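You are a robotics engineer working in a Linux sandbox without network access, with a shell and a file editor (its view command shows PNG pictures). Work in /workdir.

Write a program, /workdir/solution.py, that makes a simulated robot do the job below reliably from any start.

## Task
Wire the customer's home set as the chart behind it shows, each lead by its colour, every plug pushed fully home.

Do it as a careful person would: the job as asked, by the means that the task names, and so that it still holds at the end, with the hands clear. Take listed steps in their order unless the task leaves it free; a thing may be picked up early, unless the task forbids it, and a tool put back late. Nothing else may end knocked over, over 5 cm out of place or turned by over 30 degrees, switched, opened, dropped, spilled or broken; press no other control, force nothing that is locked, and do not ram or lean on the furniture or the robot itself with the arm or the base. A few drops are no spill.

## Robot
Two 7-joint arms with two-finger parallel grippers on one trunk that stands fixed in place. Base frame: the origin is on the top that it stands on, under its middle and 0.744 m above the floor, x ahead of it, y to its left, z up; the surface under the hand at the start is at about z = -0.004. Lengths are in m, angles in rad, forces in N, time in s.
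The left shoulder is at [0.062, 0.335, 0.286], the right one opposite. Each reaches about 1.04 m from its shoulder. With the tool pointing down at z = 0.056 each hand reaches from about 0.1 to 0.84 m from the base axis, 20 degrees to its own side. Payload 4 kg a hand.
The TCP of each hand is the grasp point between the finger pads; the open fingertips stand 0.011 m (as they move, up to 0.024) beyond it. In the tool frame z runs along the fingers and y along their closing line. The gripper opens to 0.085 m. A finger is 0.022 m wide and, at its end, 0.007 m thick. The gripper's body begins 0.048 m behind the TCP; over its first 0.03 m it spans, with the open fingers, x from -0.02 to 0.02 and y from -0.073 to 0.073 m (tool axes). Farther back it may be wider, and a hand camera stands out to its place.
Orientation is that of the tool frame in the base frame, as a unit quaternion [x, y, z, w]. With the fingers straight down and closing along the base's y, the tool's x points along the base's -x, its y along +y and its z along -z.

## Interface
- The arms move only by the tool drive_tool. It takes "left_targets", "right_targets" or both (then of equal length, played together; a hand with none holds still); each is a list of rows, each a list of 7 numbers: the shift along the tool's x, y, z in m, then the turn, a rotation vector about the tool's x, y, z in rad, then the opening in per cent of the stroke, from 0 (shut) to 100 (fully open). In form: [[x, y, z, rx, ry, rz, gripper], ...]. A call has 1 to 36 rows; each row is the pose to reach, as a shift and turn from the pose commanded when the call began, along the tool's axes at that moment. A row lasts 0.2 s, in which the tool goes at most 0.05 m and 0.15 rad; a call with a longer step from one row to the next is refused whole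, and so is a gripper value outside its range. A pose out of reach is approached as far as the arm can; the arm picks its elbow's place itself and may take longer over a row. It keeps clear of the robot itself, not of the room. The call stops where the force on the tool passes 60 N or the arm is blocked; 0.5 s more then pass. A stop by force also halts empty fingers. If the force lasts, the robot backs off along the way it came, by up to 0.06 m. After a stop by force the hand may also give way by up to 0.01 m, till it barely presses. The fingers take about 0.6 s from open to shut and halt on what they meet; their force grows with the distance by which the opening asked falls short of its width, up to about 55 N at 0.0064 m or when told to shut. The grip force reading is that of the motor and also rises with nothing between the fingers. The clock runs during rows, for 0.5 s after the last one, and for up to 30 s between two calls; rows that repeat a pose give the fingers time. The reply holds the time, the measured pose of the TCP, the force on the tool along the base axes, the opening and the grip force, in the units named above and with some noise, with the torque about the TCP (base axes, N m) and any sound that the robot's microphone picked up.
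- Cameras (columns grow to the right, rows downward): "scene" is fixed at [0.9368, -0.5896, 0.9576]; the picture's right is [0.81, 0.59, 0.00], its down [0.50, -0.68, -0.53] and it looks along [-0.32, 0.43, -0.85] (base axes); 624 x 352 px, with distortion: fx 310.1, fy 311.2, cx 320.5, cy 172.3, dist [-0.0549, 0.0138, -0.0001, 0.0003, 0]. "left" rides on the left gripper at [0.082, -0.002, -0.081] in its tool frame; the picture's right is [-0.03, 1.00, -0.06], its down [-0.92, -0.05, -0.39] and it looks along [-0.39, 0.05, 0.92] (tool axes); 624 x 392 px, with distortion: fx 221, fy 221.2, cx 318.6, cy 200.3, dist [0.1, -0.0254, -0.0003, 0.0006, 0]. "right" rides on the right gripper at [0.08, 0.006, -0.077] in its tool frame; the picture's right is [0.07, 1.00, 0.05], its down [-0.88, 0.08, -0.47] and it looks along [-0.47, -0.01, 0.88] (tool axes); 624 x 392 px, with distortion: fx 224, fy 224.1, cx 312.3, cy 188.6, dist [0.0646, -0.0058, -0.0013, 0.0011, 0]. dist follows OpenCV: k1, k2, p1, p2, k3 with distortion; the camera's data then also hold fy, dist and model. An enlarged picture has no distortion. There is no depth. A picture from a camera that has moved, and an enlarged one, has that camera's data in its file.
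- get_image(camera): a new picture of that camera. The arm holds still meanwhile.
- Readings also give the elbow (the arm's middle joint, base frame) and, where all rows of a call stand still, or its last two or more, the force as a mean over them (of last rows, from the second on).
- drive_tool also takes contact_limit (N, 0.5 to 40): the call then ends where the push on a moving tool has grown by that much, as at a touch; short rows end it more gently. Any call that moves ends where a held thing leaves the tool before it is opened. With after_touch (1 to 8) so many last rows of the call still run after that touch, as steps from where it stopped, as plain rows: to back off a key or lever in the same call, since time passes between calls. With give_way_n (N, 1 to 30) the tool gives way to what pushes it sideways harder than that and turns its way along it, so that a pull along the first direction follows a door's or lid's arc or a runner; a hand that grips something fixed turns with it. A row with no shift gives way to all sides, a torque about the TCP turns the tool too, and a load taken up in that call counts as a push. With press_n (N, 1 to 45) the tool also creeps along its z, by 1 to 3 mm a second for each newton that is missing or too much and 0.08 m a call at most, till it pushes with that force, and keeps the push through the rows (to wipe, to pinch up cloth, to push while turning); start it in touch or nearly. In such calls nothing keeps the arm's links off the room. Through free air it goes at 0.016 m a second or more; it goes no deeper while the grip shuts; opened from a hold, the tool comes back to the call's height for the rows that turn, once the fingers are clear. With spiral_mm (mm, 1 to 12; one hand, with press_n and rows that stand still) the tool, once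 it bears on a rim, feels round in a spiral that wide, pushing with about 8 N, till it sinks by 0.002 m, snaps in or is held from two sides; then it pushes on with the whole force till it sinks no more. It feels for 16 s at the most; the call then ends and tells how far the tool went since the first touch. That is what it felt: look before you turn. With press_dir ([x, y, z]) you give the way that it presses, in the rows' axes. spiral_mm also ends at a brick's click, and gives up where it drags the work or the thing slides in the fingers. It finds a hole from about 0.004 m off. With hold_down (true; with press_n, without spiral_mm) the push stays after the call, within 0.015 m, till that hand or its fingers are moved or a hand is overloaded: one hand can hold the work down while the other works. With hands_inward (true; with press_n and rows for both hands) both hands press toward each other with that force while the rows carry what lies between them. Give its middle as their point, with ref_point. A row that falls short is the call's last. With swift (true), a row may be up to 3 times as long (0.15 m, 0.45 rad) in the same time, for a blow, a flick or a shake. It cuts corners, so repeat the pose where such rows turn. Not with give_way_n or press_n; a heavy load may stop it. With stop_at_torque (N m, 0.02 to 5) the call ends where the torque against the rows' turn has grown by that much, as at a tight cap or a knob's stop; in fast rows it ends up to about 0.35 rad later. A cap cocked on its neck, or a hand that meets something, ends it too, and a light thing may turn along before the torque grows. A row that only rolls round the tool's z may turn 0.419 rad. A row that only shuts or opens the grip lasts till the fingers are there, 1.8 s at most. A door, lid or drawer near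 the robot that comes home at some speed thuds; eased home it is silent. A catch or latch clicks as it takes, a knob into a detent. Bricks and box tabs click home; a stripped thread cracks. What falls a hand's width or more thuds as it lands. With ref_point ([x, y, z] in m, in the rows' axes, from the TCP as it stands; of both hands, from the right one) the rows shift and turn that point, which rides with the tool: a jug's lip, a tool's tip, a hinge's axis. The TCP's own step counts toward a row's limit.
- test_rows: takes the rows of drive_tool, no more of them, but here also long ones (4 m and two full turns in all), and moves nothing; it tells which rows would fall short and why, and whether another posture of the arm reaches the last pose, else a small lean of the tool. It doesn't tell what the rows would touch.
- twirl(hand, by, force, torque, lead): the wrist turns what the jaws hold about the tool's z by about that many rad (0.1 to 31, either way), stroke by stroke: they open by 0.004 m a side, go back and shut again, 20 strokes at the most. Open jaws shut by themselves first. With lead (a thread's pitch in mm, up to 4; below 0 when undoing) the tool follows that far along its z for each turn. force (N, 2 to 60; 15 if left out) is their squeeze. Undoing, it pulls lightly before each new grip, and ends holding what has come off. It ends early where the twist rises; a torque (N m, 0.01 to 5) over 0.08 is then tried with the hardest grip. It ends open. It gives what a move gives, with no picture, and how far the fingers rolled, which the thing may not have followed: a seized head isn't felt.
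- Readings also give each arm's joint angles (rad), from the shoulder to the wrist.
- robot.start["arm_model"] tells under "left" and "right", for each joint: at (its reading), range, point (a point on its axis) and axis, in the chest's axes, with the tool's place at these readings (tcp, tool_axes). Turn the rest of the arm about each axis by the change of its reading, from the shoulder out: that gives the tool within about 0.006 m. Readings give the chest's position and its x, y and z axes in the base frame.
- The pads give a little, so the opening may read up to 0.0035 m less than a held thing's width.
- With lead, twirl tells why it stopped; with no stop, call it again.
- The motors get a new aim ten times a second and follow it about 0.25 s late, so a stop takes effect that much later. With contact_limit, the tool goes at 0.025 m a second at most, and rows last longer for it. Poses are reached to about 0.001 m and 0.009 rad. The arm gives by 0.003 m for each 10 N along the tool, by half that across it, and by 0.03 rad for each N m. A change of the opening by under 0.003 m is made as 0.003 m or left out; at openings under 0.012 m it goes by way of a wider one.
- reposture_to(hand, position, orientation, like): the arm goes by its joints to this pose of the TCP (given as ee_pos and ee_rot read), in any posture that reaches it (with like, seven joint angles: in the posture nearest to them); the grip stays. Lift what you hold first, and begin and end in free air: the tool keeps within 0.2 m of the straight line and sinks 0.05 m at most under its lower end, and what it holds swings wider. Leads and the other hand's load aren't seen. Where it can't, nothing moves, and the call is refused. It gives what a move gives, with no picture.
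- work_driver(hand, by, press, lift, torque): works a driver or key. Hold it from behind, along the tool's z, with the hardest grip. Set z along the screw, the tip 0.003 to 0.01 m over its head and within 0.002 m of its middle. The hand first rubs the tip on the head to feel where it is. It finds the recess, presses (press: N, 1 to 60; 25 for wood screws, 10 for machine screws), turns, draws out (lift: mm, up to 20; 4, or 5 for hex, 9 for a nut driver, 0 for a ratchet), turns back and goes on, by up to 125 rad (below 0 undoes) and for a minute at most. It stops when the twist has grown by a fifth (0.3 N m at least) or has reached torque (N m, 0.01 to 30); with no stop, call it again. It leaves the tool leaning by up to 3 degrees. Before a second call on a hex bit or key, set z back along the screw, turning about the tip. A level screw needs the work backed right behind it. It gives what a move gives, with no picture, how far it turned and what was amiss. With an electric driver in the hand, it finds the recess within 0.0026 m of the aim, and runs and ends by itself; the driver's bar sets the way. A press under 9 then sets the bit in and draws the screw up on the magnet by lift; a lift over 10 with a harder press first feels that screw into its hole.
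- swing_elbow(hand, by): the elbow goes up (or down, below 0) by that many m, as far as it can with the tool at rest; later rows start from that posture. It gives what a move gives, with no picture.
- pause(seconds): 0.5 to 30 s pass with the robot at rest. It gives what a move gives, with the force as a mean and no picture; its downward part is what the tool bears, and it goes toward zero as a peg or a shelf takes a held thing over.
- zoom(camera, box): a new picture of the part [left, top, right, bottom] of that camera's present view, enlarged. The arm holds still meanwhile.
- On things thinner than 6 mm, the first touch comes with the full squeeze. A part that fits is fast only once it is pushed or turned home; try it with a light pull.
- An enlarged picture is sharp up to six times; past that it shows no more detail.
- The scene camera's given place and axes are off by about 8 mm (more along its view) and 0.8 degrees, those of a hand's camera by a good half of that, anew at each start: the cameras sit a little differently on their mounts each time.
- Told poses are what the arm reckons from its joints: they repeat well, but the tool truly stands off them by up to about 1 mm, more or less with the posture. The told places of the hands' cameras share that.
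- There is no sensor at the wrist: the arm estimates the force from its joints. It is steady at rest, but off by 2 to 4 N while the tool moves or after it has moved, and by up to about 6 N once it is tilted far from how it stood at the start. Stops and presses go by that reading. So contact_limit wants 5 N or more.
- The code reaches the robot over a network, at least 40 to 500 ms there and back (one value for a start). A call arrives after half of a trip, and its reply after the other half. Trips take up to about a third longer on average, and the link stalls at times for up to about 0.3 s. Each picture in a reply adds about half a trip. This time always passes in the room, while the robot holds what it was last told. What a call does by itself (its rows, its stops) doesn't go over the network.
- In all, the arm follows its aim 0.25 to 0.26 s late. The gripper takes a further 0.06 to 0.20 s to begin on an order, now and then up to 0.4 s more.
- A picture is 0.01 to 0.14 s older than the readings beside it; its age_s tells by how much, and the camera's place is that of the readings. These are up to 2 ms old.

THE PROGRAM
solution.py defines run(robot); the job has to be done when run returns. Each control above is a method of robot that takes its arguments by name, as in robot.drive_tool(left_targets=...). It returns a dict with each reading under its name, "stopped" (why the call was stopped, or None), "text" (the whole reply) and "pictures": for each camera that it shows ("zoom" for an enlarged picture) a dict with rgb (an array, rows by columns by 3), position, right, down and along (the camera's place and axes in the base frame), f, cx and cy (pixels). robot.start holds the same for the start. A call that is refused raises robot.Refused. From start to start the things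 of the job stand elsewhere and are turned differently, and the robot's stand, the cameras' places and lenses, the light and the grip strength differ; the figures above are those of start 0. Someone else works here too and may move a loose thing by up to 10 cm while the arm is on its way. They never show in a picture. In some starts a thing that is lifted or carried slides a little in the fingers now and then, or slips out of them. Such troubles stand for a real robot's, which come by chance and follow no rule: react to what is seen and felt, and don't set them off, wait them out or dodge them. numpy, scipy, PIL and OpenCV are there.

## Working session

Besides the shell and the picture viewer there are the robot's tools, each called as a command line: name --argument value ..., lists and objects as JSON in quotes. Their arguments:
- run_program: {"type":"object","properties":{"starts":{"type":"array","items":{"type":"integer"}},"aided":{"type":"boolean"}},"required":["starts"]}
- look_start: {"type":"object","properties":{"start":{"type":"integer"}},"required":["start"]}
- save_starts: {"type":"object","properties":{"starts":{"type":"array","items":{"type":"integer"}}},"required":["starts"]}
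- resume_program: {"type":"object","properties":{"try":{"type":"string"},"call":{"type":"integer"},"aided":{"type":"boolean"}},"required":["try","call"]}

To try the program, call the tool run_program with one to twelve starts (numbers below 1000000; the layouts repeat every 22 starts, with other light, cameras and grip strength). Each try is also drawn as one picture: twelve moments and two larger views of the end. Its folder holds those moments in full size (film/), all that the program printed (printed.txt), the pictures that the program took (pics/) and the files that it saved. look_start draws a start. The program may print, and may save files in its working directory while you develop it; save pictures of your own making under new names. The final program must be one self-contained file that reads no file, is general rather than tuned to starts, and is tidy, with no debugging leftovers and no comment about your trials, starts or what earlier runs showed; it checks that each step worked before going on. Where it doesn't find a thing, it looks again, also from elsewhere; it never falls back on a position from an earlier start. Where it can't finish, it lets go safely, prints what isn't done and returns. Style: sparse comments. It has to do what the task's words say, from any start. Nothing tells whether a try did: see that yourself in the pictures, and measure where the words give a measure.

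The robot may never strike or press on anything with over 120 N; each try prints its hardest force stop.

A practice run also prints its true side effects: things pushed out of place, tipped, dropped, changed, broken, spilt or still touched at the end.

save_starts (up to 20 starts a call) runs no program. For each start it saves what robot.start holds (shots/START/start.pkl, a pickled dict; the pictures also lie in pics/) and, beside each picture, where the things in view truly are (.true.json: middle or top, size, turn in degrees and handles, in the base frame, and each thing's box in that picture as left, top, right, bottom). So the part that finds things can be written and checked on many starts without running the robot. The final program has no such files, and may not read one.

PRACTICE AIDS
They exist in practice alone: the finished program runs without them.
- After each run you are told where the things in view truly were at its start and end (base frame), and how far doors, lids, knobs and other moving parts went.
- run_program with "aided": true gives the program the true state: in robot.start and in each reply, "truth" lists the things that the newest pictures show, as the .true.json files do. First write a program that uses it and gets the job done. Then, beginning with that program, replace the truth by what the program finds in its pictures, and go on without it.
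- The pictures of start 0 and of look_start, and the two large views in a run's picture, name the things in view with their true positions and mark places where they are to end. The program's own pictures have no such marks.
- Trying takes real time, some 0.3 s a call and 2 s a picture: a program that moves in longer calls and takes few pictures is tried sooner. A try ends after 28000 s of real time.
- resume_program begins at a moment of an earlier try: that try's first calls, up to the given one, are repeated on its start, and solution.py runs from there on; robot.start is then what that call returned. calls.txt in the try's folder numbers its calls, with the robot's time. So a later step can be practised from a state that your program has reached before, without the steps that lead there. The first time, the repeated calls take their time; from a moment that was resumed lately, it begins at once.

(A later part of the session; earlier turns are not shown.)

```bash
cd /workdir && cat src/j_job.py
```

```text
# The job

LOOKOUTS = ((0.44, 0, 0.49, 0, 0.25), (0.4, 0.03, 0.48, -0.7, 0.2), (0.48, 0.05, 0.47, -1.35, 0.15),
            (0.58, 0.02, 0.45, -1.0, 0.25), (0.57, 0, 0.45, 0, 0.2), (0.58, -0.02, 0.45, 1.0, 0.25),
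            (0.5, -0.04, 0.47, 1.4, 0.15))
HOVER, LEAD_IN, CATCH = 0.062, 0.018, 0.0043
ROUNDS = 50


class Job:
    def __init__(self, robot):
        self.readings = dict(robot.start)
        self.arms = [Arm(robot, name, self.readings) for name in ("left", "right")]
        self.wall = self.bench = self.floor = self.agenda = None
        self.loose, self.setbacks, self.phantoms = {}, [], []
        self.covers, self.handled = np.zeros((len(COLOURS),) * 2, bool), np.zeros(len(COLOURS))
        self.tries = dict.fromkeys(COLOURS, 0)
        self.chance = np.random.default_rng(0)

    # Getting about

    def rest_pose(self, arm, out=0.2, z=0.3):
        along = (0.42 * arm.side - self.wall.point(out, 0, 0)[1]) / self.wall.along[1]
        return hand_pose(self.wall.point(out, along, z), 0, 0.3)

    def route(self, arm, pose):
        """Takes the empty hand to a pose: straight if it can, else high over the devices."""
        bench, opening = self.bench, max(arm.opening, float(arm.read("grip_width")))
        if bench.clears(steps([arm.pose, pose], 0.3), opening).all():
            with contextlib.suppress(OutOfReach):
                return arm.travel(pose)
        ends = [bench.local(end[:3]) for end in (arm.pose, pose)]
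        arm.travel(*(hand_pose(bench.point(min(out, 0.03), along, 0.23), 0, 0.25) for out, along, _ in ends), pose)

    def rest(self, arm):
        if np.linalg.norm(arm.pose - self.rest_pose(arm)) > 0.05:
            self.route(arm, self.rest_pose(arm))

    def go(self, arm, pose):
        self.rest(self.arms[arm is self.arms[0]])
        self.route(arm, pose)

    def nearer_arm(self, point):
        return self.arms[int(point[1] < 0)]

    def vantage(self, arm, point, spread=(np.zeros(3),)):
        """Poses near a point, as far out and as upright as the arm easily manages."""
        arm.opening = 0.085
        for back, tilt in itertools.product(np.arange(0, 0.2, 0.015), (0.1, 0.2, 0.3, 0.42)):
            poses = [hand_pose(point - back * self.wall.normal + shift, self.wall.heading, tilt) for shift in spread]
            if arm.slack(poses).min() > 0.004 and self.bench.clears(poses, arm.opening).all():
                return poses
        raise OutOfReach(f"the {arm.name} arm cannot look there")

    def ease_up(self, arm, pose):
        """Raises the hand gently, shedding a lead that has caught on a finger."""
        for shake in (0.02, -0.04, 0.05, -0.06):
            with contextlib.suppress(Trouble):
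                return arm.travel(pose, pace=0.5, contact_limit=7)
            if not self.readings["stopped"]:
                return
            note("caught", force=arm.read("force"))
            across = level(arm.pose[5] + np.pi / 2)
            aside = np.copysign(shake, arm.read("force") @ across if shake > 0 else -arm.read("force") @ across)
            slack = shifted(arm.pose, aside / 2 * across - 0.2 * self.bench.local(arm.pose[:3])[2] * UP)
            if self.bench.clears([slack], arm.opening)[0]:
                with contextlib.suppress(Trouble):
                    arm.travel(slack, pace=0.3, contact_limit=7)
        raise Trouble(f"the {arm.name} hand is caught")

    def let_go(self, arm):
        if arm.opening == 0:
            arm.grip(max(float(arm.read("grip_width")) + 0.007, 0.012))
        height = self.bench.local(arm.pose[:3])[2]
        if height < 0.08:
            across = axes_of(arm.pose)[:, 1]
            self.ease_up(arm, shifted(arm.pose, (0.095 - height) * unit(UP - across[2] * across)))

    def withdraw(self, arm):
        self.let_go(arm)
        _, along, height = self.bench.local(arm.pose[:3])
        if height < 0.2:
            self.ease_up(arm, *self.vantage(arm, self.bench.point(0.08, max(along, -0.05), 0.22)))

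    # Finding things

    def orient(self):
        """Looks about from above the partition to calibrate the cameras and find the set."""
        arms, lanes, views = self.arms, (0.15, -0.37), ([], [])
        move_both(arms, [hand_pose([*a.pose[:2], max(0.425, a.pose[2])], a.pose[5]) for a in arms])
        move_both(arms, [hand_pose([*a.pose[:2], 0.5], a.pose[5], tilt, 0.0) for a, tilt in zip(arms, (0.35, 0.21))])
        for arm, lane in zip(arms, lanes):
            pose = hand_pose([0.44, lane, 0.49], 0, 0.25)
            arm.reposture(pose, arm.postures(pose[None])[0][0, 7])
        for sway in (0, -0.05, 0.05):
            for x, y, z, heading, tilt in LOOKOUTS:
                move_both(arms, [hand_pose([x, lane + y + sway, z], heading, tilt, 0.0) for lane in lanes])
                for arm, seen in zip(arms, views):
                    seen.append(arm.look())
            with contextlib.suppress(Trouble):
                (arms[0].mount, left), (arms[1].mount, right) = map(calibrate, views)
                cloud = np.vstack([left, right])
                self.wall = arms[0].wall = arms[1].wall = Wall(cloud, views[0] + views[1])
                self.bench = Bench(self.wall, cloud)
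                break
        else:
            raise Trouble("the set and its chart were not found")
        move_both(arms, [hand_pose([0.52, 0.42 * arm.side, 0.5], 0, 0.25) for arm in arms])
        for arm in arms:
            arm.travel(self.rest_pose(arm, 0.13, 0.47), self.rest_pose(arm))
        return views[0] + views[1]

    def map_sockets(self):
        bench, sightings = self.bench, {arm: [] for arm in self.arms}
        for offset, height in ((0, 0.115), (0.028, 0.1), (0.014, 0.13)):
            for arm in self.arms:
                for along in np.arange(-0.04 - offset, bench.length + 0.09 + 3 * offset, 0.056)[::-arm.side]:
                    face = bench.point(0, along, SOCKET_HEIGHT)
                    if arm.serves(face, 0.05):
                        with contextlib.suppress(OutOfReach):
                            self.go(arm, *self.vantage(arm, bench.point(0.085, along, height)))
                            view = arm.look(face, 0.24)
                            sightings[arm] += [(view, *blob) for blob in socket_blobs(view, face, bench.heading)]
            sockets = locate_sockets(sum(sightings.values(), []), bench)
            if sorted(s.shape for s in sockets) == sorted(2 * [kind.socket for kind in KINDS.values()]):
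                break
        else:
            raise Trouble(f"found {len(sockets)} sockets, which do not match the leads")
        bench.align(sockets)
        for arm, seen in sightings.items():
            arm.cast = colour_cast([view for view, *_ in seen], bench) if seen else 0.0
            for socket in (socket for socket in sockets if arm.serves(socket.centre)):
                places = [on_level(view.eye, place, socket.centre[2]) for view, _, place in seen]
                places = [place for place in places if np.linalg.norm(place - socket.centre) < 0.004]
                arm.sockets[socket] = np.median(places or [socket.centre], 0)

    def read_wiring(self, views):
        bench = self.bench
        for heading in (1.2, -1.2, 0):
            with contextlib.suppress(Trouble):
                return read_chart(views, self.wall, bench.sockets)
            for along in np.linspace(0, bench.length, 6):
                pose = hand_pose(bench.point(-0.04, along, 0.36), heading, 0.2, 0.0)
                self.go(self.nearer_arm(pose), pose)
                views.append(self.nearer_arm(pose).look())
        return read_chart(views, self.wall, bench.sockets)

    def open_sockets(self, colour=None):
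        return [s for s in self.bench.sockets if not s.filled and colour in (None, s.colour)]

    def doubt(self, plug, records=None):
        """How often something has gone wrong with a plug in this place."""
        return sum(other.colour == plug.colour and np.linalg.norm(other.middle - plug.middle) < 0.02
                   for other in (self.setbacks if records is None else records))

    def cable_end(self, plug):
        """A stand-in, if there is one, for the unseen plug at the other end of this plug's cable."""
        run = sorted((spot for spot in self.floor.cable(plug) if 0.15 < spot[2] < 0.5), key=lambda spot: -spot[2])
        for end, heading, _ in run[:1]:
            onward = sum(point - end for point, *_ in run if np.linalg.norm(point - end) < 0.03)
            heading += np.pi * (onward @ level(heading) < 0)
            yield self.bench.lying(plug.colour, end - 0.015 * level(heading), heading)

    def survey(self):
        """Finds a loose plug for each open socket; a lead's left end belongs in its left socket."""
        bench, views = self.bench, []
        out, aside = self.chance.uniform((0.06, -0.04), (0.11, 0.04))
        first = min(self.arms, key=lambda arm: arm.pose[2])
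        for along in aside + np.linspace(0.02, bench.length, 4)[::-first.side]:
            arm = self.nearer_arm(bench.point(out, along))
            self.go(arm, *self.vantage(arm, bench.point(out, along, 0.24)))
            views.append(arm.look(bench.point(0.14, along), 0.5))
        self.floor, self.loose = Floor(bench, views), {}
        colours = [colour for colour in COLOURS if self.open_sockets(colour)]
        plugs = distinct([plug for view in views for colour in colours for plug in find_plugs(view, bench, colour)])
        for plug in plugs:
            plug.score -= 0.12 * self.doubt(plug, self.phantoms) + 0.12 * (bench.local(plug.middle)[0] < 0.006)
        for colour in colours:
            sockets = self.open_sockets(colour)
            ends = [plug for plug in distinct(plugs) if plug.colour == colour][:len(sockets)]
            known = ends + [plug for plug in bench.plugged() if plug.colour == colour]
            if len(known) == 1:
                ends += self.cable_end(known[0])
            left = sum(level(plug.heading + np.pi / 2) for plug in ends) + 0.5 * bench.along
            self.loose.update(zip(sockets, sorted(ends, key=lambda plug: plug.place([0.1, 0, 0]) @ left)))
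        self.floor.prune([*self.loose.values(), *bench.plugged()])
        seen, touching = self.floor.layering()
        known = seen | self.covers & ~seen.T
        self.covers = touching & (known | (self.handled[:, None] > self.handled) & ~known.T)

    def close_views(self, arm, spot):
        """Looks at a spot on the table from three sides."""
        bench, views = self.bench, []
        out, along, _ = bench.local(spot + self.chance.uniform(-0.012, 0.012, 3))
        spread = [-0.045 * bench.along, 0.045 * bench.along, 0.04 * bench.normal]
        for pose in self.vantage(arm, bench.point(max(out - 0.08, 0.01), max(along, -0.05), 0.11), spread):
            self.go(arm, pose)
            views.append(arm.look(spot, 0.2))
        return views

    def seat(self, arm, socket, gap=0.0):
        """The plug as it sits `gap` short of home, by this arm's own sight of the socket."""
        centre = arm.sockets[socket] + gap * self.bench.normal
        return Plug(socket.colour, np.r_[centre, self.bench.heading, 0, 0, np.median(self.bench.sizes)])

    def check(self, arm, socket):
        """Looks whether a socket holds its plug, and how far short of home."""
        seat = self.seat(arm, socket)
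        self.go(arm, *self.vantage(arm, seat.place([0.045, self.chance.uniform(-0.01, 0.01), 0.08])))
        view = arm.look(seat.middle, 0.12)
        seen = max((fit_plug(self.seat(arm, socket, gap), [view], self.bench, GUIDED, 0.002) for gap in (0, CATCH)),
                   key=lambda plug: plug.score)
        socket.gap, aside, _ = (seen.state[:3] - seat.state[:3]) @ seat.axes
        socket.filled = seen.score > LEAST_SCORE and abs(aside) < 0.002
        socket.home, socket.tugged = socket.home and socket.filled and socket.gap < 0.0022, False
        note("seated", score=seen.score, off=np.r_[socket.gap, aside], plug=seen, socket=self.bench.sockets.index(socket))

    # Planning

    def can_insert(self, arm, grasps, socket, leeway=0.0):
        if socket not in arm.sockets:
            return np.zeros(len(grasps), bool)
        before, home = ([grasp.closed().hand_for(self.seat(arm, socket, gap)) for grasp in grasps]
                        for gap in (LEAD_IN, 2 * leeway))
        return (arm.slack(before) > -leeway) & self.bench.clears(home)

    def handiness(self, arm, plugs, socket):
        """How well an arm gets at these plugs: under 1 not at all, over 4 to plug them straight in."""
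        def poses(tilt, bearings):
            return [hand_pose(p.place([0.02, 0, 0.02]) - 0.02 * tilt * level(bearing), bearing, tilt)
                    for p, bearing in zip(plugs, bearings)]

        square = np.array([plug.heading for plug in plugs])
        askew = square + wrap(self.bench.heading - square).clip(-0.6, 0.6)
        outward = [np.arctan2(*(plug.middle - arm.shoulder)[1::-1]) for plug in plugs]
        trials = [poses(0, askew), poses(0.13, askew), poses(0.25, askew), poses(0.5, square), poses(0.55, outward)]
        slack = np.array([arm.slack(trial) for trial in trials])
        direct = ((slack[:3] > 0) & [self.bench.clears(trial, 0.026) for trial in trials[:3]]).any(0)
        direct &= (np.abs(askew) < WIDEST_TURN) & (socket in arm.sockets)
        worth = (slack[2:] > 0).sum(0) + 4.2 * direct + 15 * slack[1].clip(-0.01, 0.02)
        return np.where([arm.serves(plug.middle) for plug in plugs], worth, -9)

    def choose(self):
        """The next move: the socket whose plug it is, the arm, the plug's next place, and whether it goes in."""
        sockets = self.bench.sockets
        handiness = {socket: np.array([self.handiness(arm, [plug], socket)[0] for arm in self.arms])
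                     for socket, plug in self.loose.items()}

        def reluctance(number, place, plugging):
            plug = self.loose[sockets[number]]
            there = self.bench.lying(plug.colour, self.bench.point(place.real, place.imag), self.bench.heading)
            tries = self.tries[plug.colour]
            return (0.1 * (self.doubt(plug) + tries) + (0 if plugging else 0.05 * max(tries - 2, 0) ** 2)
                    + (0 if plug.score else 1) + self.floor.crowding([plug, there]) @ [3, 0 if plugging else 10])

        ready = [socket for socket in self.loose if handiness[socket].max() > 4]
        self.agenda = Agenda(self.bench, self.floor, self.covers, self.loose, ready)
        number, place, plugging = self.agenda.first_move(reluctance)
        socket, mate = sockets[number], sockets[self.agenda.mates[number]]
        if mate in self.loose and handiness[socket].max() < 0.5 < handiness[mate].max():
            out, along, _ = self.bench.local(self.loose[mate].middle)
            if out > 0.11 and not self.doubt(self.loose[mate]):
                socket, place, plugging = mate, HANDY + 1j * along, False
        serves = np.array([arm.serves(self.bench.point(place.real, place.imag)) for arm in self.arms])
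        worth = handiness[socket] + 5 * serves * (handiness[socket] > 1.5)
< truncated lines 266-332 >
...f hauling:
                    behind = (plug.middle + 0.25 * (spot - tip) - spot) * (1 - UP)
                    dragged = spot + unit(behind) * min(np.linalg.norm(behind), trail)
                    goals.append(bench.lying(plug.colour, dragged, np.arctan2(-behind[1], -behind[0])))
                    pull = np.linalg.norm((plug.middle - spot)[:2]) - trail
                    cost = 30 * max(np.linalg.norm(spot - tip) - 0.09, 0) + 40 * max(0.05 - pull, 0)
                else:
                    goals.append(bench.lying(plug.colour, spot + laid.middle - held.tip, laid.heading))
                    cost = 0.3 * abs(laid.state[4]) + (20 if toppling else 0.3) * abs(np.sin(laid.state[5]))
                    cost += over(0.025, np.linalg.norm(goals[-1].middle - plug.middle), 0.02)
                taut = abs(bench.place(spot) - agenda.now.places[0, agenda.mates[number]]) + trail - 0.33
                poses.append(shifted(held.pose, spot - held.tip * (1 - UP) + (0.001 - lowest) * UP))
                costs.append(cost + 30 * max(taut, 0) + 0.8 * (1 - np.cos(goals[-1].heading - bench.heading)))
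        poses, places = np.array(poses), bench.place(np.array([goal.middle for goal in goals]))
        costs += 10 * self.floor.crowding(goals) + 40 * np.maximum(0.05 - places.real, 0)
        costs += 10 * np.abs((places - place).real) + (4 if hauling else 12) * np.abs((places - place).imag)
        astray = np.delete(agenda.between(agenda.now.places, place, places), number, 1).sum(1)
        harm = agenda.harm(agenda.now, number, places, np.zeros(len(places), bool))
        costs += 0.3 * harm if hauling else harm + astray
        costs += self.chance.uniform(0, 0.1 * self.tries[plug.colour], len(costs))
        costs += 9 * ~bench.holds(np.array([goal.middle for goal in goals]))
        for batch in np.array_split(np.argsort(costs), len(costs) // 250 + 1):
            batch = batch[arm.serves(poses[batch].T) & bench.clears(poses[batch], grasp.opening)
                          & (arm.slack(poses[batch]) > 0.001)]
            if len(batch):
                handiness = np.max([self.handiness(a, [goals[i] for i in batch], socket) for a in self.arms], 0)
                for best in batch[np.argsort(costs[batch] - 0.3 * handiness)[:12]]:
                    if arm.spans(self.aloft(grasp, poses[best]), poses[best]):
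                        note("goal", goal=goals[best])
                        return poses[best]
        raise OutOfReach("there is no better place for it")

    # Handling

    def take(self, arm, grasp, onward, push=None):
        """Closes the fingers on a plug, once a last look shows it still in its place."""
        plug = grasp.plug
        arm.opening = grasp.opening + 0.02
        self.go(arm, shifted(grasp.pose, HOVER * UP))
        arm.get_ready(grasp.pose, onward, push=push)
        view = arm.look(plug.middle, 0.13)
        again = fit_plug(plug, [view], self.bench, LYING, 0.002)
        shift = np.linalg.norm((again.middle - plug.middle)[:2])
        note("hover", score=again.score, shift=(again.middle - plug.middle) @ plug.axes)
        if (np.linalg.norm(grasp.tip - plug.middle) < 0.045 and view.hand_mask()[plug.mask(view)].mean() < 0.4
                and (again.score < 0.35 * plug.score or again.score > 0.6 and shift > 0.003)):
            raise Trouble("it has moved")
        arm.opening = grasp.opening
        if not arm.move(shifted(grasp.pose, 0.018 * UP), pace=0.3, contact_limit=7):
            arm.move(grasp.pose, pace=0.06, contact_limit=6)
        if self.readings["stopped"]:
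            note("touch", short=arm.pose[2] - grasp.pose[2])
            if arm.pose[2] - grasp.pose[2] > 0.004:
                raise Trouble("the fingers met something")
        width = arm.grip(0)
        note("grip", width=width, wanted=grasp.width, off=arm.pose - grasp.pose)
        if grasp.width > 0.012 and abs(width - plug.kind.body[2]) < 0.0007:
            plug.state[5], grasp.square = np.pi / 2, False
        elif not 0.0008 < width < grasp.width + 0.0032 or grasp.square and abs(width + 0.0002 - grasp.width) > 0.0013:
            raise Trouble(f"the fingers closed to {width:.4f} m")
        if grasp.square and plug.kind.socket != "round":
            self.bench.rescale((width + 0.0002) / grasp.width)
        grasp.pose, grasp.width = arm.pose, width
        if width > 0.01 and np.linalg.norm(grasp.tip - plug.middle) < 0.03:
            grasp.plug = grasp.closed().plug

    def holds_well(self, arm, grasp, socket):
        """Looks how far along the plug the fingers hold it, and whether it can go in that way."""
        plug = grasp.plug
        seen = fit_plug(plug, [arm.look(plug.middle, 0.1)], self.bench, GUIDED)
        slid = (seen.middle - plug.middle) @ plug.axes[:, 0]
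        note("inhand", score=seen.score, off=slid)
        if seen.score > LEAST_SCORE and abs(slid) > 0.001:
            plug.state[:3] += slid * plug.axes[:, 0]
        return self.can_insert(arm, [grasp], socket, 0.001)[0]

    def aloft(self, grasp, pose):
        """The pose above this one at which the plug is over the others and clear of the devices."""
        out = self.bench.local(grasp.plug_at(pose).state[:3])[0]
        back = np.clip(LEAD_IN - out, 0, LEAD_IN) * self.bench.normal
        return shifted(pose, back + (0.08 - self.bench.local(pose[:3])[2]) * UP)

    def carry(self, arm, grasp, goal):
        """Takes the held plug to a goal, sliding it out first from beneath plugs that are in."""
        bench, plug = self.bench, grasp.plug
        start = grasp.pose
        if any(np.linalg.norm((other.middle - plug.middle)[:2]) < 0.05 for other in bench.plugged()):
            back = np.clip(0.055 - bench.local(plug.state[:3])[0], 0, 0.035)
            with contextlib.suppress(Trouble):
                arm.travel(shifted(start, back * bench.normal + 0.008 * UP), pace=0.2, contact_limit=8)
            start = arm.pose
        for last in (False, True):
            try:
                if bench.local(arm.pose[:3])[2] < 0.07:
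                    arm.travel(self.aloft(grasp, arm.pose), pace=0.3, contact_limit=12)
                arm.travel(self.aloft(grasp, goal), pace=0.5, contact_limit=12)
                break
            except Trouble:
                note("snag")
                for socket in bench.sockets:
                    socket.tugged |= socket.filled and abs(bench.local(socket.centre)[1] - bench.local(arm.pose[:3])[1]) < 0.15
                if last or arm.read("grip_width") < grasp.width / 2:
                    with contextlib.suppress(Trouble):
                        arm.travel(np.r_[start[:2], arm.pose[2], start[3:]], pace=0.5, contact_limit=12)
                    raise
        if arm.read("grip_width") < min(grasp.width, 0.012) / 2:
            raise Trouble("it slipped from the fingers")
        arm.get_ready(goal)
        arm.move(goal, pace=0.12, contact_limit=8)

    def put_down(self, arm, grasp):
        out, _, height = self.bench.local(grasp.plug_at(arm.pose).state[:3])
        down = shifted(arm.pose, (0.007 - height) * UP)
        for pose in (shifted(down, max(least - out, 0) * self.bench.normal) for least in (0.04, LEAD_IN)):
            if arm.follow(arm.joints[None], pose)[1][0] > ARM_MARGIN:
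                arm.move(pose, pace=0.12, contact_limit=7)
                break

    def press(self, arm, grasp, socket):
        """Pushes the held plug harder and harder until it snaps in; tells whether it entered."""
        normal, aim = self.bench.normal, grasp.hand_for(self.seat(arm, socket, CATCH))
        outside = grasp.plug.kind.nose[0] - 0.0022
        phase = np.linspace(0, 2 * np.pi, 17)[:, None]
        rocking = np.c_[np.zeros((17, 3)), 0.012 * np.sin(2 * phase) * self.bench.along + 0.012 * np.sin(phase) * UP]

        def push(force, rock=False):
            nonlocal aim
            held = grasp.plug_at(arm.pose)
            held.state[3:6] = self.bench.heading, 0, 0
            wanted = grasp.hand_for(held) - arm.give(force * normal)
            path = steps([arm.pose, arm.pose + wanted - aim], 0.06)
            roomy = over(arm.room(arm.joints[None])[0], 1.5 * ARM_MARGIN, ARM_MARGIN)
            stopped = arm.drive(path + (list(path[-1] + roomy * rocking) if rock else 2 * path[-1:]))
            aim = arm.pose if stopped else wanted
            gap = (grasp.plug_at(arm.pose).state[:3] - arm.sockets[socket]) @ normal
            note("push", gap=gap, force=arm.read("force") @ normal, snapped=arm.snapped, asked=force)
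            return gap

        arm.snapped = False
        if arm.move(aim, pace=0.05):
            aim = arm.pose
        for force in (10, 16, 22, 28, 36, 46):
            gap = push(force, rock=force > 30)
            if arm.snapped or gap < -0.0015 or force > 10 and gap > outside:
                break
        if arm.snapped:
            push(np.clip(force, 16, 28))
        push(0)
        socket.home = arm.snapped
        return arm.snapped or gap < outside

    def insert(self, arm, grasp, socket):
        if self.readings["stopped"] or abs(arm.read("grip_width") - grasp.width) > 0.001:
            raise Trouble("it did not get to the socket")
        note("before", plug=grasp.plug_at(arm.pose), socket=arm.sockets[socket])
        for rise in (0, 0.0012, -0.0012, 0.0024, -0.0024):
            trial = replace(grasp, pose=shifted(grasp.pose, rise * UP))
            arm.move(trial.hand_for(self.seat(arm, socket, LEAD_IN - 0.003)), pace=0.1)
            if self.press(arm, trial, socket):
                return
        raise Trouble("it does not enter the socket")

    def attempt(self, socket, arm, place, plugging):
        """Plugs a plug in, or lays it where that can be done later."""
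        plug, grasp = self.loose[socket], None
        note("attempt", arm=arm.name, plug=plug, socket=self.bench.sockets.index(socket), free=plugging, place=place, plan=self.agenda.plan)
        if self.doubt(plug) % 3 < 2:
            views = self.close_views(arm, plug.place([0.03, 0, 0]))
            seen = locate_plug(plug, views, self.bench)
            note("fitted", plug=seen)
            if seen.score > LEAST_SCORE:
                plug = seen
                plug.settle(self.bench.table, np.mean([view.eye for view in views], 0))
                with contextlib.suppress(OutOfReach):
                    grasp = self.plan_grasp(arm, plug, plug.tail, views, socket if plugging else None)
            elif plug.score:
                self.phantoms.append(plug)
                raise Trouble("it is not where it seemed to be")
        if grasp is None or grasp.cost > 4 and not self.doubt(plug):
            arm, grasp = self.plan_haul(plug, socket)
        note("grasp", grasp=grasp)
        self.take(arm, grasp, self.aloft(grasp, grasp.pose))
        self.handled[COLOURS.index(plug.colour)] = self.readings["clock"]
        grasp.square = grasp.square and self.holds_well(arm, grasp, socket)
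        try:
            self.carry(arm, grasp, grasp.hand_for(self.seat(arm, socket, LEAD_IN)) if grasp.square
                       else self.resting_pose(arm, grasp, socket, place))
            if grasp.square:
                self.insert(arm, grasp, socket)
                socket.filled = True
        except Trouble:
            self.put_down(arm, grasp)
            raise
        finally:
            self.let_go(arm)
            if grasp.square:
                self.check(arm, socket)

    def push_home(self, socket):
        """Takes a plug that stands proud of its socket in a deep grip and pushes it again."""
        arm = self.nearer_arm(socket.centre)
        note("again", socket=self.bench.sockets.index(socket))
        socket.pushes += 1
        plug = self.seat(arm, socket, socket.gap)
        grasps = []
        for tilt, behind in itertools.product((0.08, 0.15, 0.21, 0.26), (0.018, 0.022)):
            pose = hand_pose(plug.place([behind - 0.016 * tilt, 0, 0.016]), plug.heading, tilt)
            grasps.append(Grasp(pose, plug, plug.kind.body[1], plug.kind.body[1] + 0.006, True))
        grasp = grasps[np.argmax(self.can_insert(arm, grasps, socket))]
        try:
            self.take(arm, grasp, grasp.hand_for(self.seat(arm, socket)), push=self.bench.normal)
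            self.press(arm, grasp, socket)
        finally:
            self.let_go(arm)
            self.check(arm, socket)
        socket.home |= socket.filled and socket.gap < 0.0015

    def step(self):
        """Does the next thing; tells whether all is done."""
        for arm in self.arms:
            self.withdraw(arm)
        sockets = self.bench.sockets
        for socket in sockets:
            if socket.tugged:
                self.check(self.nearer_arm(socket.centre), socket)
        proud = [s for s in sockets if s.filled and not s.home and s.pushes < 4]
        if proud:
            self.push_home(proud[0])
        elif self.open_sockets():
            self.survey()
            note("survey", plugs=list(self.loose.values()), numbers=[sockets.index(s) for s in self.loose], missing=len(self.open_sockets()) - sum(p.score > 0 for p in self.loose.values()), filled=[s.filled for s in sockets], covers=self.covers)
            if self.loose:
                socket, *move = self.choose()
                try:
                    self.attempt(socket, *move)
                except Trouble:
                    self.setbacks.append(self.loose[socket])
                    raise
                finally:
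                    self.tries[socket.colour] = 0 if socket.filled else self.tries[socket.colour] + 1
        else:
            note("final")
            for socket in sockets:
                self.check(self.nearer_arm(socket.centre), socket)
            return all(socket.home or socket.filled and socket.pushes >= 4 for socket in sockets)
        return False

    def wire(self):
        views = self.orient()
        self.map_sockets()
        for socket, colour in zip(self.bench.sockets, self.read_wiring(views)):
            socket.colour = colour
        note("mapped", bench=self.bench, wall=self.wall, mounts={a.name: a.mount for a in self.arms}, sockets={a.name: list(a.sockets.values()) for a in self.arms})
        self.plug_all()

    def plug_all(self):
        for _ in range(ROUNDS):
            try:
                if self.step():
                    break
            except Exception as trouble:
                note("trouble", why=str(trouble), error=trouble)


def run(robot):
    job = Job(robot)
    try:
        job.wire()
    except Trouble as trouble:
        print(f"The set is not wired: {trouble}.")
    if job.bench:
        for arm in job.arms:
            with contextlib.suppress(Trouble, robot.Refused):
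                job.withdraw(arm)
                job.rest(arm)
        for number, socket in enumerate(job.bench.sockets, 1):
            if not socket.home:
                print(f"Not done: the {socket.colour} plug is not home in socket {number}.")
```

```bash
cd /workdir && sed -n 260,340p src/j_job.py
```

```text
        if mate in self.loose and handiness[socket].max() < 0.5 < handiness[mate].max():
            out, along, _ = self.bench.local(self.loose[mate].middle)
            if out > 0.11 and not self.doubt(self.loose[mate]):
                socket, place, plugging = mate, HANDY + 1j * along, False
        serves = np.array([arm.serves(self.bench.point(place.real, place.imag)) for arm in self.arms])
        worth = handiness[socket] + 5 * serves * (handiness[socket] > 1.5)
        worth += self.chance.uniform(0, 2 * self.doubt(self.loose[socket]), 2)
        return socket, self.arms[np.argmax(worth)], place, plugging

    def plan_grasp(self, arm, plug, spot, views, socket=None):
        """The best grasp within reach near a spot; a square one only if it can go on to the socket."""
        others = [other for other in [*self.loose.values(), *self.bench.plugged()]
                  if np.linalg.norm(other.middle - plug.middle) > (0.01 if other.score else 0.03)]
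        relief = Relief(self.bench, spot, plug, views, others)
        note("inspected", plug=plug, others=others, table=self.bench.table, spot=spot)
        doubt = self.doubt(plug) + self.tries[plug.colour] // 4
        sites = [*cable_sites(relief, spot), *(plug_sites(plug) if np.allclose(spot, plug.tail) else ())]
        grasps = list(possible_grasps(plug, sites, relief, lambda: self.chance.uniform(0, 0.8 * min(doubt, 3))))
        grasps = ([g for g in grasps if g.square and socket]
                  + [replace(g, square=False, cost=g.cost + 1.5 / (1 + doubt)) for g in grasps])
        grasps.sort(key=lambda grasp: grasp.cost)
        for first in range(0, len(grasps), 80):
            batch = grasps[first:first + 80]
            slack = arm.slack([grasp.pose for grasp in batch])
            for i in np.argsort([grasp.cost for grasp in batch] - 50 * slack.clip(0, 0.005)):
                grasp = batch[i]
                if (slack[i] > 0 and self.bench.clears([grasp.pose], grasp.opening)[0]
                        and arm.spans(grasp.pose, shifted(grasp.pose, HOVER * UP))
                        and (not grasp.square or self.can_insert(arm, [grasp], socket)[0])):
                    return grasp
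        raise OutOfReach("the fingers cannot get at it")

    def plan_haul(self, plug, socket):
        """An arm and a grasp on the nearest free stretch of the cable of a plug that cannot be taken itself."""
        run = self.floor.cable(plug)
        for mate in [self.loose[s] for s in self.loose if s is not socket] + self.bench.plugged():
            if mate.colour == plug.colour:
                run = [(point, heading, distance if distance < rest else 2 * HALF_LEAD - min(rest, HALF_LEAD))
                       for (point, heading, distance), (*_, rest) in zip(run, self.floor.cable(mate))]
        run = [spot for spot in run if spot[2] > 0.03]
        if not run:
            raise Trouble("its cable was not found")
        stand_ins = [self.bench.lying(plug.colour, point, heading) for point, heading, _ in run]
        reach = np.array([self.handiness(arm, stand_ins, None) for arm in self.arms])
        costs = [distance for *_, distance in run] + 0.4 * self.floor.crowding(stand_ins)
        costs += np.interp(reach.max(0), (0, 1, 2), (2, 0.12, 0))
        costs += self.chance.uniform(0, 0.05 * self.doubt(plug), len(run))
        best = np.argmin(costs)
        arm, spot = self.arms[np.argmax(reach[:, best])], run[best][0]
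        note("haul", spot=spot, distance=run[best][2])
        return arm, self.plan_grasp(arm, plug, spot, self.close_views(arm, spot))

    def resting_pose(self, arm, grasp, socket, place):
        """The hand's pose for laying a plug down near a place, free and handy for plugging in."""
        bench, plug, agenda = self.bench, grasp.plug, self.agenda
        number, tip = bench.sockets.index(socket), grasp.tip
        along, trail = bench.local(tip)[1], np.linalg.norm((plug.middle - tip)[:2])
        hauling = trail > 0.065
        lanes = np.arange(min(along, place.imag) - 0.09, max(along, place.imag) + 0.1, 0.012)
        spots = grid(bench.point(0, 0), bench.normal, np.arange(0.04, 0.17, 0.015), bench.along, lanes).reshape(-1, 3)
        toppling = plug.on_side and grasp.width > 2 * CABLE
        swing = wrap(bench.heading - plug.heading)
        stances = [*itertools.product((0, swing / 2, 0.9 * swing), (0.1, 0.22, 0.4))]
        if toppling:
            stances += itertools.product((swing - 1.5, swing + 1.5), (0.6, 0.7, 0.8))
        poses, goals, costs = [], [], []
        for swing, tilt in stances:
            heading = np.clip(grasp.pose[5] + swing, -WIDEST_TURN, WIDEST_TURN)
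            held = replace(grasp, pose=hand_pose(np.zeros(3), heading, tilt, bench.heading))
            axes, laid = axes_of(held.pose), grasp.plug_at(held.pose)
            lowest = min(max(laid.lowest, held.tip[2] - 0.012), (hand_points(round(grasp.width + 0.008, 3)) @ axes[2]).min())
            for spot in spots:
                if hauling:
                    behind = (plug.middle + 0.25 * (spot - tip) - spot) * (1 - UP)
                    dragged = spot + unit(behind) * min(np.linalg.norm(behind), trail)
                    goals.append(bench.lying(plug.colour, dragged, np.arctan2(-behind[1], -behind[0])))
                    pull = np.linalg.norm((plug.middle - spot)[:2]) - trail
                    cost = 30 * max(np.linalg.norm(spot - tip) - 0.09, 0) + 40 * max(0.05 - pull, 0)
                else:
                    goals.append(bench.lying(plug.colour, spot + laid.middle - held.tip, laid.heading))
                    cost = 0.3 * abs(laid.state[4]) + (20 if toppling else 0.3) * abs(np.sin(laid.state[5]))
```

```bash
cd /workdir && cat src/g_lead.py src/i_plan.py
```

```text
# Leads. A place on the table is a complex number: distance from the devices + i * distance along the row.

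CABLE, CABLE_LENGTH, STRIDE = 0.004, 0.375, 0.005


def nearest_view(views, plugs):
    middle = np.mean([plug.place([0.1, 0, 0]) for plug in plugs], 0)
    return min(views, key=lambda view: np.linalg.norm(view.eye - middle))


def apparent(view, bench, point):
    return bench.place(on_level(view.eye, point, bench.table + CABLE / 2))


def follow_cable(view, bench, plug, mate=None):
    """Beam search for the apparent places of a cable, from a plug's tail to its mate's."""
    def outlet(plug):
        tail = apparent(view, bench, plug.tail)
        return tail, STRIDE * np.exp(1j * np.angle(tail - apparent(view, bench, plug.middle)))

    maps = colour_maps(view, bench)
    likely = np.maximum(cv2.GaussianBlur(maps[plug.colour], (0, 0), 1.2), 0.55 * np.max([maps[c] for c in COLOURS], 0))
    (start, way), (goal, back) = outlet(plug), outlet(mate or plug)
    paths, costs, best = np.array([[start - way, start]]), np.zeros(1), (np.inf, None)
    bends = np.linspace(-0.6, 0.6, 11)
    for left in np.arange(CABLE_LENGTH, -0.05, -STRIDE):
        ways = np.outer(paths[:, -1] - paths[:, -2], np.exp(1j * bends))
        ends = paths[:, -1:] + ways
        seen = view.sample(bench.spot(ends, CABLE / 2), likely)
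        seen = np.where(np.isfinite(seen) & (ends.real > -0.01), seen, 0.55)
        costs, ends, ways = (costs[:, None] + 0.8 - seen + 2 * bends ** 2).ravel(), ends.ravel(), ways.ravel()
        short, askew = np.abs([ends - goal, ways + back]) * bool(mate)
        order = np.argsort(costs + 300 * np.maximum(short - left - 0.03, 0))
        cells = np.round(ends / 0.004) + np.pi * np.round(np.angle(ways) / 0.3)
        kept = order[first_of_each(cells[order])[:1000]]
        final = (costs + (left / 0.02) ** 2 + 300 * short + 400 * askew)[kept]
        paths, costs = np.c_[paths[kept // len(bends)], ends[kept]], costs[kept]
        if final.min() < best[0]:
            best = final.min(), paths[final.argmin(), 1:]
    return best[1]


class Floor:
    """Where the leads run and how they cross.

    covers[a, b] tells that lead a lies on lead b somewhere; links[a, b] sums the signs of their
    crossings, and is beyond 1 or -1 where they are hooked into each other.
    """

    def __init__(self, bench, views, loose):
        self.bench, self.traces, self.strands = bench, {}, {}
        self.plugs = {s: loose.get(s) or bench.seated(s) for s in bench.sockets if s.filled or s in loose}
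        leads = [tuple(socket for socket in self.plugs if socket.colour == colour) for colour in COLOURS]
        for lead in filter(None, leads):
            view = nearest_view(views, [self.plugs[socket] for socket in lead])
            places, heights = self.course(view, lead)
            places += (bench.place(view.eye) - places) * (heights - CABLE / 2) / bench.local(view.eye)[2]
            points = bench.spot(places, heights)
            self.strands.update(zip(lead, (points, points[::-1])))
        self.covers, self.links = np.zeros((len(leads),) * 2, bool), np.zeros((len(leads),) * 2, np.int8)
        for a, b in itertools.combinations(np.flatnonzero([*map(len, leads)]), 2):
            first, second = (bench.place(self.strands[leads[k][0]]).imag for k in (a, b))
            if np.abs(first[:, None] - second).min() < 0.01:
                view = nearest_view(views, [self.plugs[socket] for socket in leads[a] + leads[b]])
                self.covers[a, b], self.covers[b, a], self.links[a, b] = self.relate(view, leads[a], leads[b])
        self.links += self.links.T

    def course(self, view, lead):
        """Apparent places and likely heights along a lead, from one plug's front to the other's."""
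        plugs = [self.plugs[socket] for socket in lead]
        if (view, lead) not in self.traces:
            self.traces[view, lead] = follow_cable(view, self.bench, *plugs)
        first, last = ([apparent(view, self.bench, plug.place([x, 0, 0])) for x in np.arange(0, 0.034, STRIDE)]
                       for plug in plugs)
        places = np.r_[first, self.traces[view, lead], last[::-1]]
        sag = np.interp(STRIDE * np.arange(len(places)), (0.04, 0.15), (1, 0))
        rises = [self.bench.local(plug.middle)[2] - CABLE / 2 for plug in plugs]
        return places, CABLE / 2 + np.dot(rises, [sag, sag[::-1]])

    def relate(self, view, *leads):
        """Whether the first lead lies on the second, the second on the first, and their link."""
        def extended(lead):
            # Each plug is taken as lifted and drawn straight in, so that all ends stand in one row.
            places, heights = self.course(view, lead)
            middles = self.bench.place(np.array([self.plugs[socket].middle for socket in lead]))
            inner, row = 1j * places[[0, -1]].imag - 0.1, 1j * middles.imag - 0.2
            lifted = np.maximum(heights[[0, -1]], 0.015) + 0.01 * middles.real
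            return (np.r_[row[0], inner[0], places, inner[1], row[1]],
                    np.r_[lifted[[0, 0]], heights[:-1], lifted[[1, 1]]])

        (a, a_heights), (b, b_heights) = map(extended, leads)
        da, db, apart = np.diff(a)[:, None], np.diff(b), b[:-1] - a[:-1, None]
        sense = (da.conj() * db).imag + 1e-15
        on_a, on_b = (apart.conj() * db).imag / sense, (apart.conj() * da).imag / sense
        i, j = np.nonzero((np.floor(on_a) == 0) & (np.floor(on_b) == 0))
        real = (np.minimum(i, j) > 1) & (i < len(a) - 3) & (j < len(b) - 3)
        if not real.any():
            return False, False, 0
        maps, reach = colour_maps(view, self.bench), np.linspace(-0.4, 0.4, 5)
        probes = (a[i] + on_a[i, j] * da[i, 0])[:, None] + np.c_[da[i] * reach, db[j, None] * reach]
        votes = view.sample(self.bench.spot(probes, CABLE / 2), maps[leads[0][0].colour] - maps[leads[1][0].colour])
        votes = np.where(real, np.nan_to_num(votes).mean(1), np.sign(a_heights[i] - b_heights[j]))
        on_top = votes + 0.3 * np.sign(votes[real].sum()) > 0
        return on_top[real].any(), (~on_top[real]).any(), np.sign(sense[i, j]) @ np.where(on_top, 1, -1)

    def half(self, socket):
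        """The places of a socket's plug and of the half of the lead next to it."""
        return self.bench.place(np.array_split(self.strands[socket], 2)[0])

    def crowding(self, colour, places):
        return sum(hindrance(self.half(s), s.filled, places) for s in self.strands if s.colour != colour)


def hindrance(strand, plugged, places):
    """How much a plug with its half of a lead bars the fingers from a plug at each of the places."""
    strand = np.complex64(strand)[..., None]
    tall = over(0.1 if plugged else 0.04, np.abs(strand - strand[..., :1, :]), 0.03)
    return ((1.3 + 4 * tall) * over(0.018 + 0.01 * tall, np.abs(strand - np.complex64(places)), 0.024)).max(-2)


# The order of the moves

AWKWARD, READY, PLUGGED = range(3)
TANGLE, BEAM = 8, 1200

# Each field has a first axis that counts layouts; spots tells for each plug the number of its place.
Layouts = collections.namedtuple("Layouts", "spots covers links")


def between(places, starts, goals):
    """Which of the places lie between a start and its goal, along the row."""
    return (places - goals[:, None]).imag * (places - np.reshape(starts, (-1, 1))).imag < 0


def likely_halves(end, mates):
    """The course of a lead's half from one end, for each place of its other end."""
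    angles, half = np.linspace(-0.08, 1.8, 24), (mates[:, None] - end) / 2
    bulge = 0.9 * np.sqrt(np.maximum((0.52 * CABLE_LENGTH) ** 2 - np.abs(half) ** 2, 0.002))
    return end + half * (1 - np.cos(angles)) + bulge * np.sin(angles)


def hooks(links):
    return np.maximum(np.abs(links) - 1, 0)


class Agenda:
    """Orders the moves so that no lead gets twisted, taut, hooked into another or laid on a loose plug.

    The places are where the plugs are now, their homes, and spare ones. states[i, p] tells how plug i
    would lie at place p, and ways[p, q] that one arm gets from place p to place q.
    """

    def __init__(self, sockets, floor, places, states, ways, remote, fatigue):
        self.places, self.states, self.remote, self.fatigue = places, states, remote, fatigue
        self.numbers = numbers = np.arange(len(sockets))
        self.homes = numbers + len(sockets)
        self.leads = np.array([COLOURS.index(socket.colour) for socket in sockets])
        self.mates = ((self.leads == self.leads[:, None]) & (numbers != numbers[:, None])).argmax(1)
        self.sides = np.sign(numbers - self.mates)
        self.ways = ways & (np.arange(len(places)) > self.homes[-1])
        self.bars = np.array([hindrance(likely_halves(place, places), plugged, places)
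                              for place, plugged in zip(places, states.max(0) == PLUGGED)])
        self.flanks = places.imag + 0.02 * self.sides[:, None]
        for i, (socket, side) in enumerate(zip(sockets, self.sides)):
            if socket in floor.strands:
                self.bars[i, self.mates[i]] = hindrance(floor.half(socket), socket.filled, places)
                self.flanks[i, i] = side * (side * floor.half(socket).imag).max()
        self.now = Layouts(np.uint8(numbers[None]), floor.covers[None], (floor.links * (hooks(floor.links) > 0))[None])

    def strain(self, i, span, loose_ends):
        """What it costs if plug i comes to lie that far from its mate."""
        return (TANGLE * over(0.025, span.imag * self.sides[i], 0.04) + 30 * np.maximum(np.abs(span) - 0.24, 0)
                + 4 * np.maximum(np.abs(span.imag) - 0.13, 0) * loose_ends)

    def barred(self, spots, i, at):
        return self.bars[spots, spots[:, self.mates], at[:, None]] * (self.leads != self.leads[i])

    def moves(self, layouts, i):
        """Each move of plug i: the layout that it starts from, its cost, and the layout that it leaves."""
        mate, lead, state, lanes = self.mates[i], self.leads[i], self.states[i], self.places.imag
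        here, home = lanes[:, None], lanes[self.homes[i]]
        allowed = self.ways & (np.abs(lanes - (here + home) / 2) < np.abs(here - home) / 2 + 0.11)
        allowed &= (state[:, None] < PLUGGED) & ((np.abs(lanes - here) > 0.025) | (state[:, None] == AWKWARD))
        allowed[:, self.homes[i]] = state == READY
        rows, goals = np.nonzero(allowed[layouts.spots[:, i]])
        spots, covers, links = after = Layouts(*(field[rows] for field in layouts))
        places, loose = self.places[spots], self.states[self.numbers, spots] < PLUGGED
        goal, staging, others = self.places[goals], state[goals] < PLUGGED, self.leads != lead

        waiting = np.interp(self.places.real, (0.1, 0.16, 0.2), (0, 0.1, 0.6))[layouts.spots].sum(1)
        costs = 1 + (waiting + 0.5 * hooks(layouts.links).sum((1, 2)))[rows]
        costs += self.barred(spots, i, spots[:, i]).sum(1) + staging * (self.barred(spots, i, goals).sum(1) + self.fatigue[i])
        costs += self.strain(i, goal - places[:, mate], 1 * staging + loose[:, mate])
        costs += 4 * (self.remote[i] & (spots[:, i] == i) & (places[:, mate].real > 0.11))

        crossed = between(places, places[:, i], goal) & others
        turns = (crossed * self.sides) @ (self.leads[:, None] == np.arange(len(COLOURS)))
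        hooked = hooks(links[:, lead])
        link = links[:, lead] + (hooked > 0) * turns * self.sides[i] * np.sign(goal.imag - places[:, i].imag)[:, None]
        eased, beneath = hooks(link) < hooked, covers[:, :, lead] | (hooked > 0)
        costs += (crossed * (TANGLE * (beneath & ~eased)[:, self.leads] + 0.2 * ~loose)).sum(1)
        costs += np.abs(goal - places[:, i]) * (1.5 * (beneath[:, self.leads] & loose).sum(1) + 15 * hooks(link).sum(1))

        inside = (self.flanks[self.numbers, spots] - goal[:, None].imag) * self.sides > -0.01
        covered = others & inside & inside[:, self.mates] & ~beneath[:, self.leads] | crossed
        covers[:, lead, self.leads] |= covered | covered[:, self.mates]
        covers[:, lead] &= ~eased
        covers[:, :, lead] |= eased
        links[:, lead] = links[:, :, lead] = link * (hooks(link) > 0)
        spots[:, i] = goals
        return rows, costs, *after

    def outlook(self, spots, covers, links):
        """A guess at what finishing from each layout costs."""
        lanes, states = self.places.imag[spots], self.states[self.numbers, spots]
        costs = (1.1 * (PLUGGED - states) + 6 * np.abs(lanes - self.places.imag[self.homes])).sum(1)
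        costs += 2 * hooks(links).sum((1, 2))
        plugged = states == PLUGGED
        for i in self.numbers:
            barred = self.barred(spots, i, spots[:, i])
            costs += ~plugged[:, i] * np.where(plugged, barred, np.minimum(barred, 0.4)).sum(1)
        for i, j in itertools.combinations(self.numbers, 2):
            up, down = covers[:, self.leads[i], self.leads[j]], covers[:, self.leads[j], self.leads[i]]
            costs += (lanes[:, i] > lanes[:, j]) * (0.2 + TANGLE * ((up | plugged[:, j]) & (down | plugged[:, i])))
        return costs

    def plan(self, reluctance):
        """Beam search to the end of the job; each move is the number of a plug and that of a place."""
        layouts, spent, plans, best = self.now, np.zeros(1), [[]], (np.inf, None)
        while len(spent) and len(plans[0]) < 45:
            found = []
            for i in self.numbers:
                rows, costs, *after = self.moves(layouts, i)
                costs += spent[rows] + (0 if plans[0] else reluctance[i])
                guess = costs + self.outlook(*after)
                good = np.argsort(guess)[:4 * BEAM]
                found.append([field[good] for field in (guess, costs, rows, np.full(len(rows), i), *after)])
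            guess, spent, rows, moved, spots, covers, links = map(np.concatenate, zip(*found))
            lanes, states = self.places.imag[spots], self.states[self.numbers, spots]
            kinds = np.c_[states, lanes.argsort(1), np.searchsorted(self.places.imag[self.homes], lanes), links.sum(1)]
            order = np.argsort(guess)
            kept = order[first_of_each(kinds[order] @ np.sqrt(np.pi + np.arange(kinds.shape[1])))[:BEAM]]
            plans = {k: plans[rows[k]] + [(moved[k], spots[k, moved[k]])] for k in kept}
            to_do = (PLUGGED - states[kept]).sum(1)
            best = min([best, *((spent[k], plans[k]) for k in kept[to_do == 0])])
            kept = kept[(to_do > 0) & (spent[kept] + to_do < best[0])]
            layouts, spent, plans = Layouts(spots[kept], covers[kept], links[kept]), spent[kept], [plans[k] for k in kept]
        self.cost = best[0]  # dev
        return best[1] or plans[0]
```

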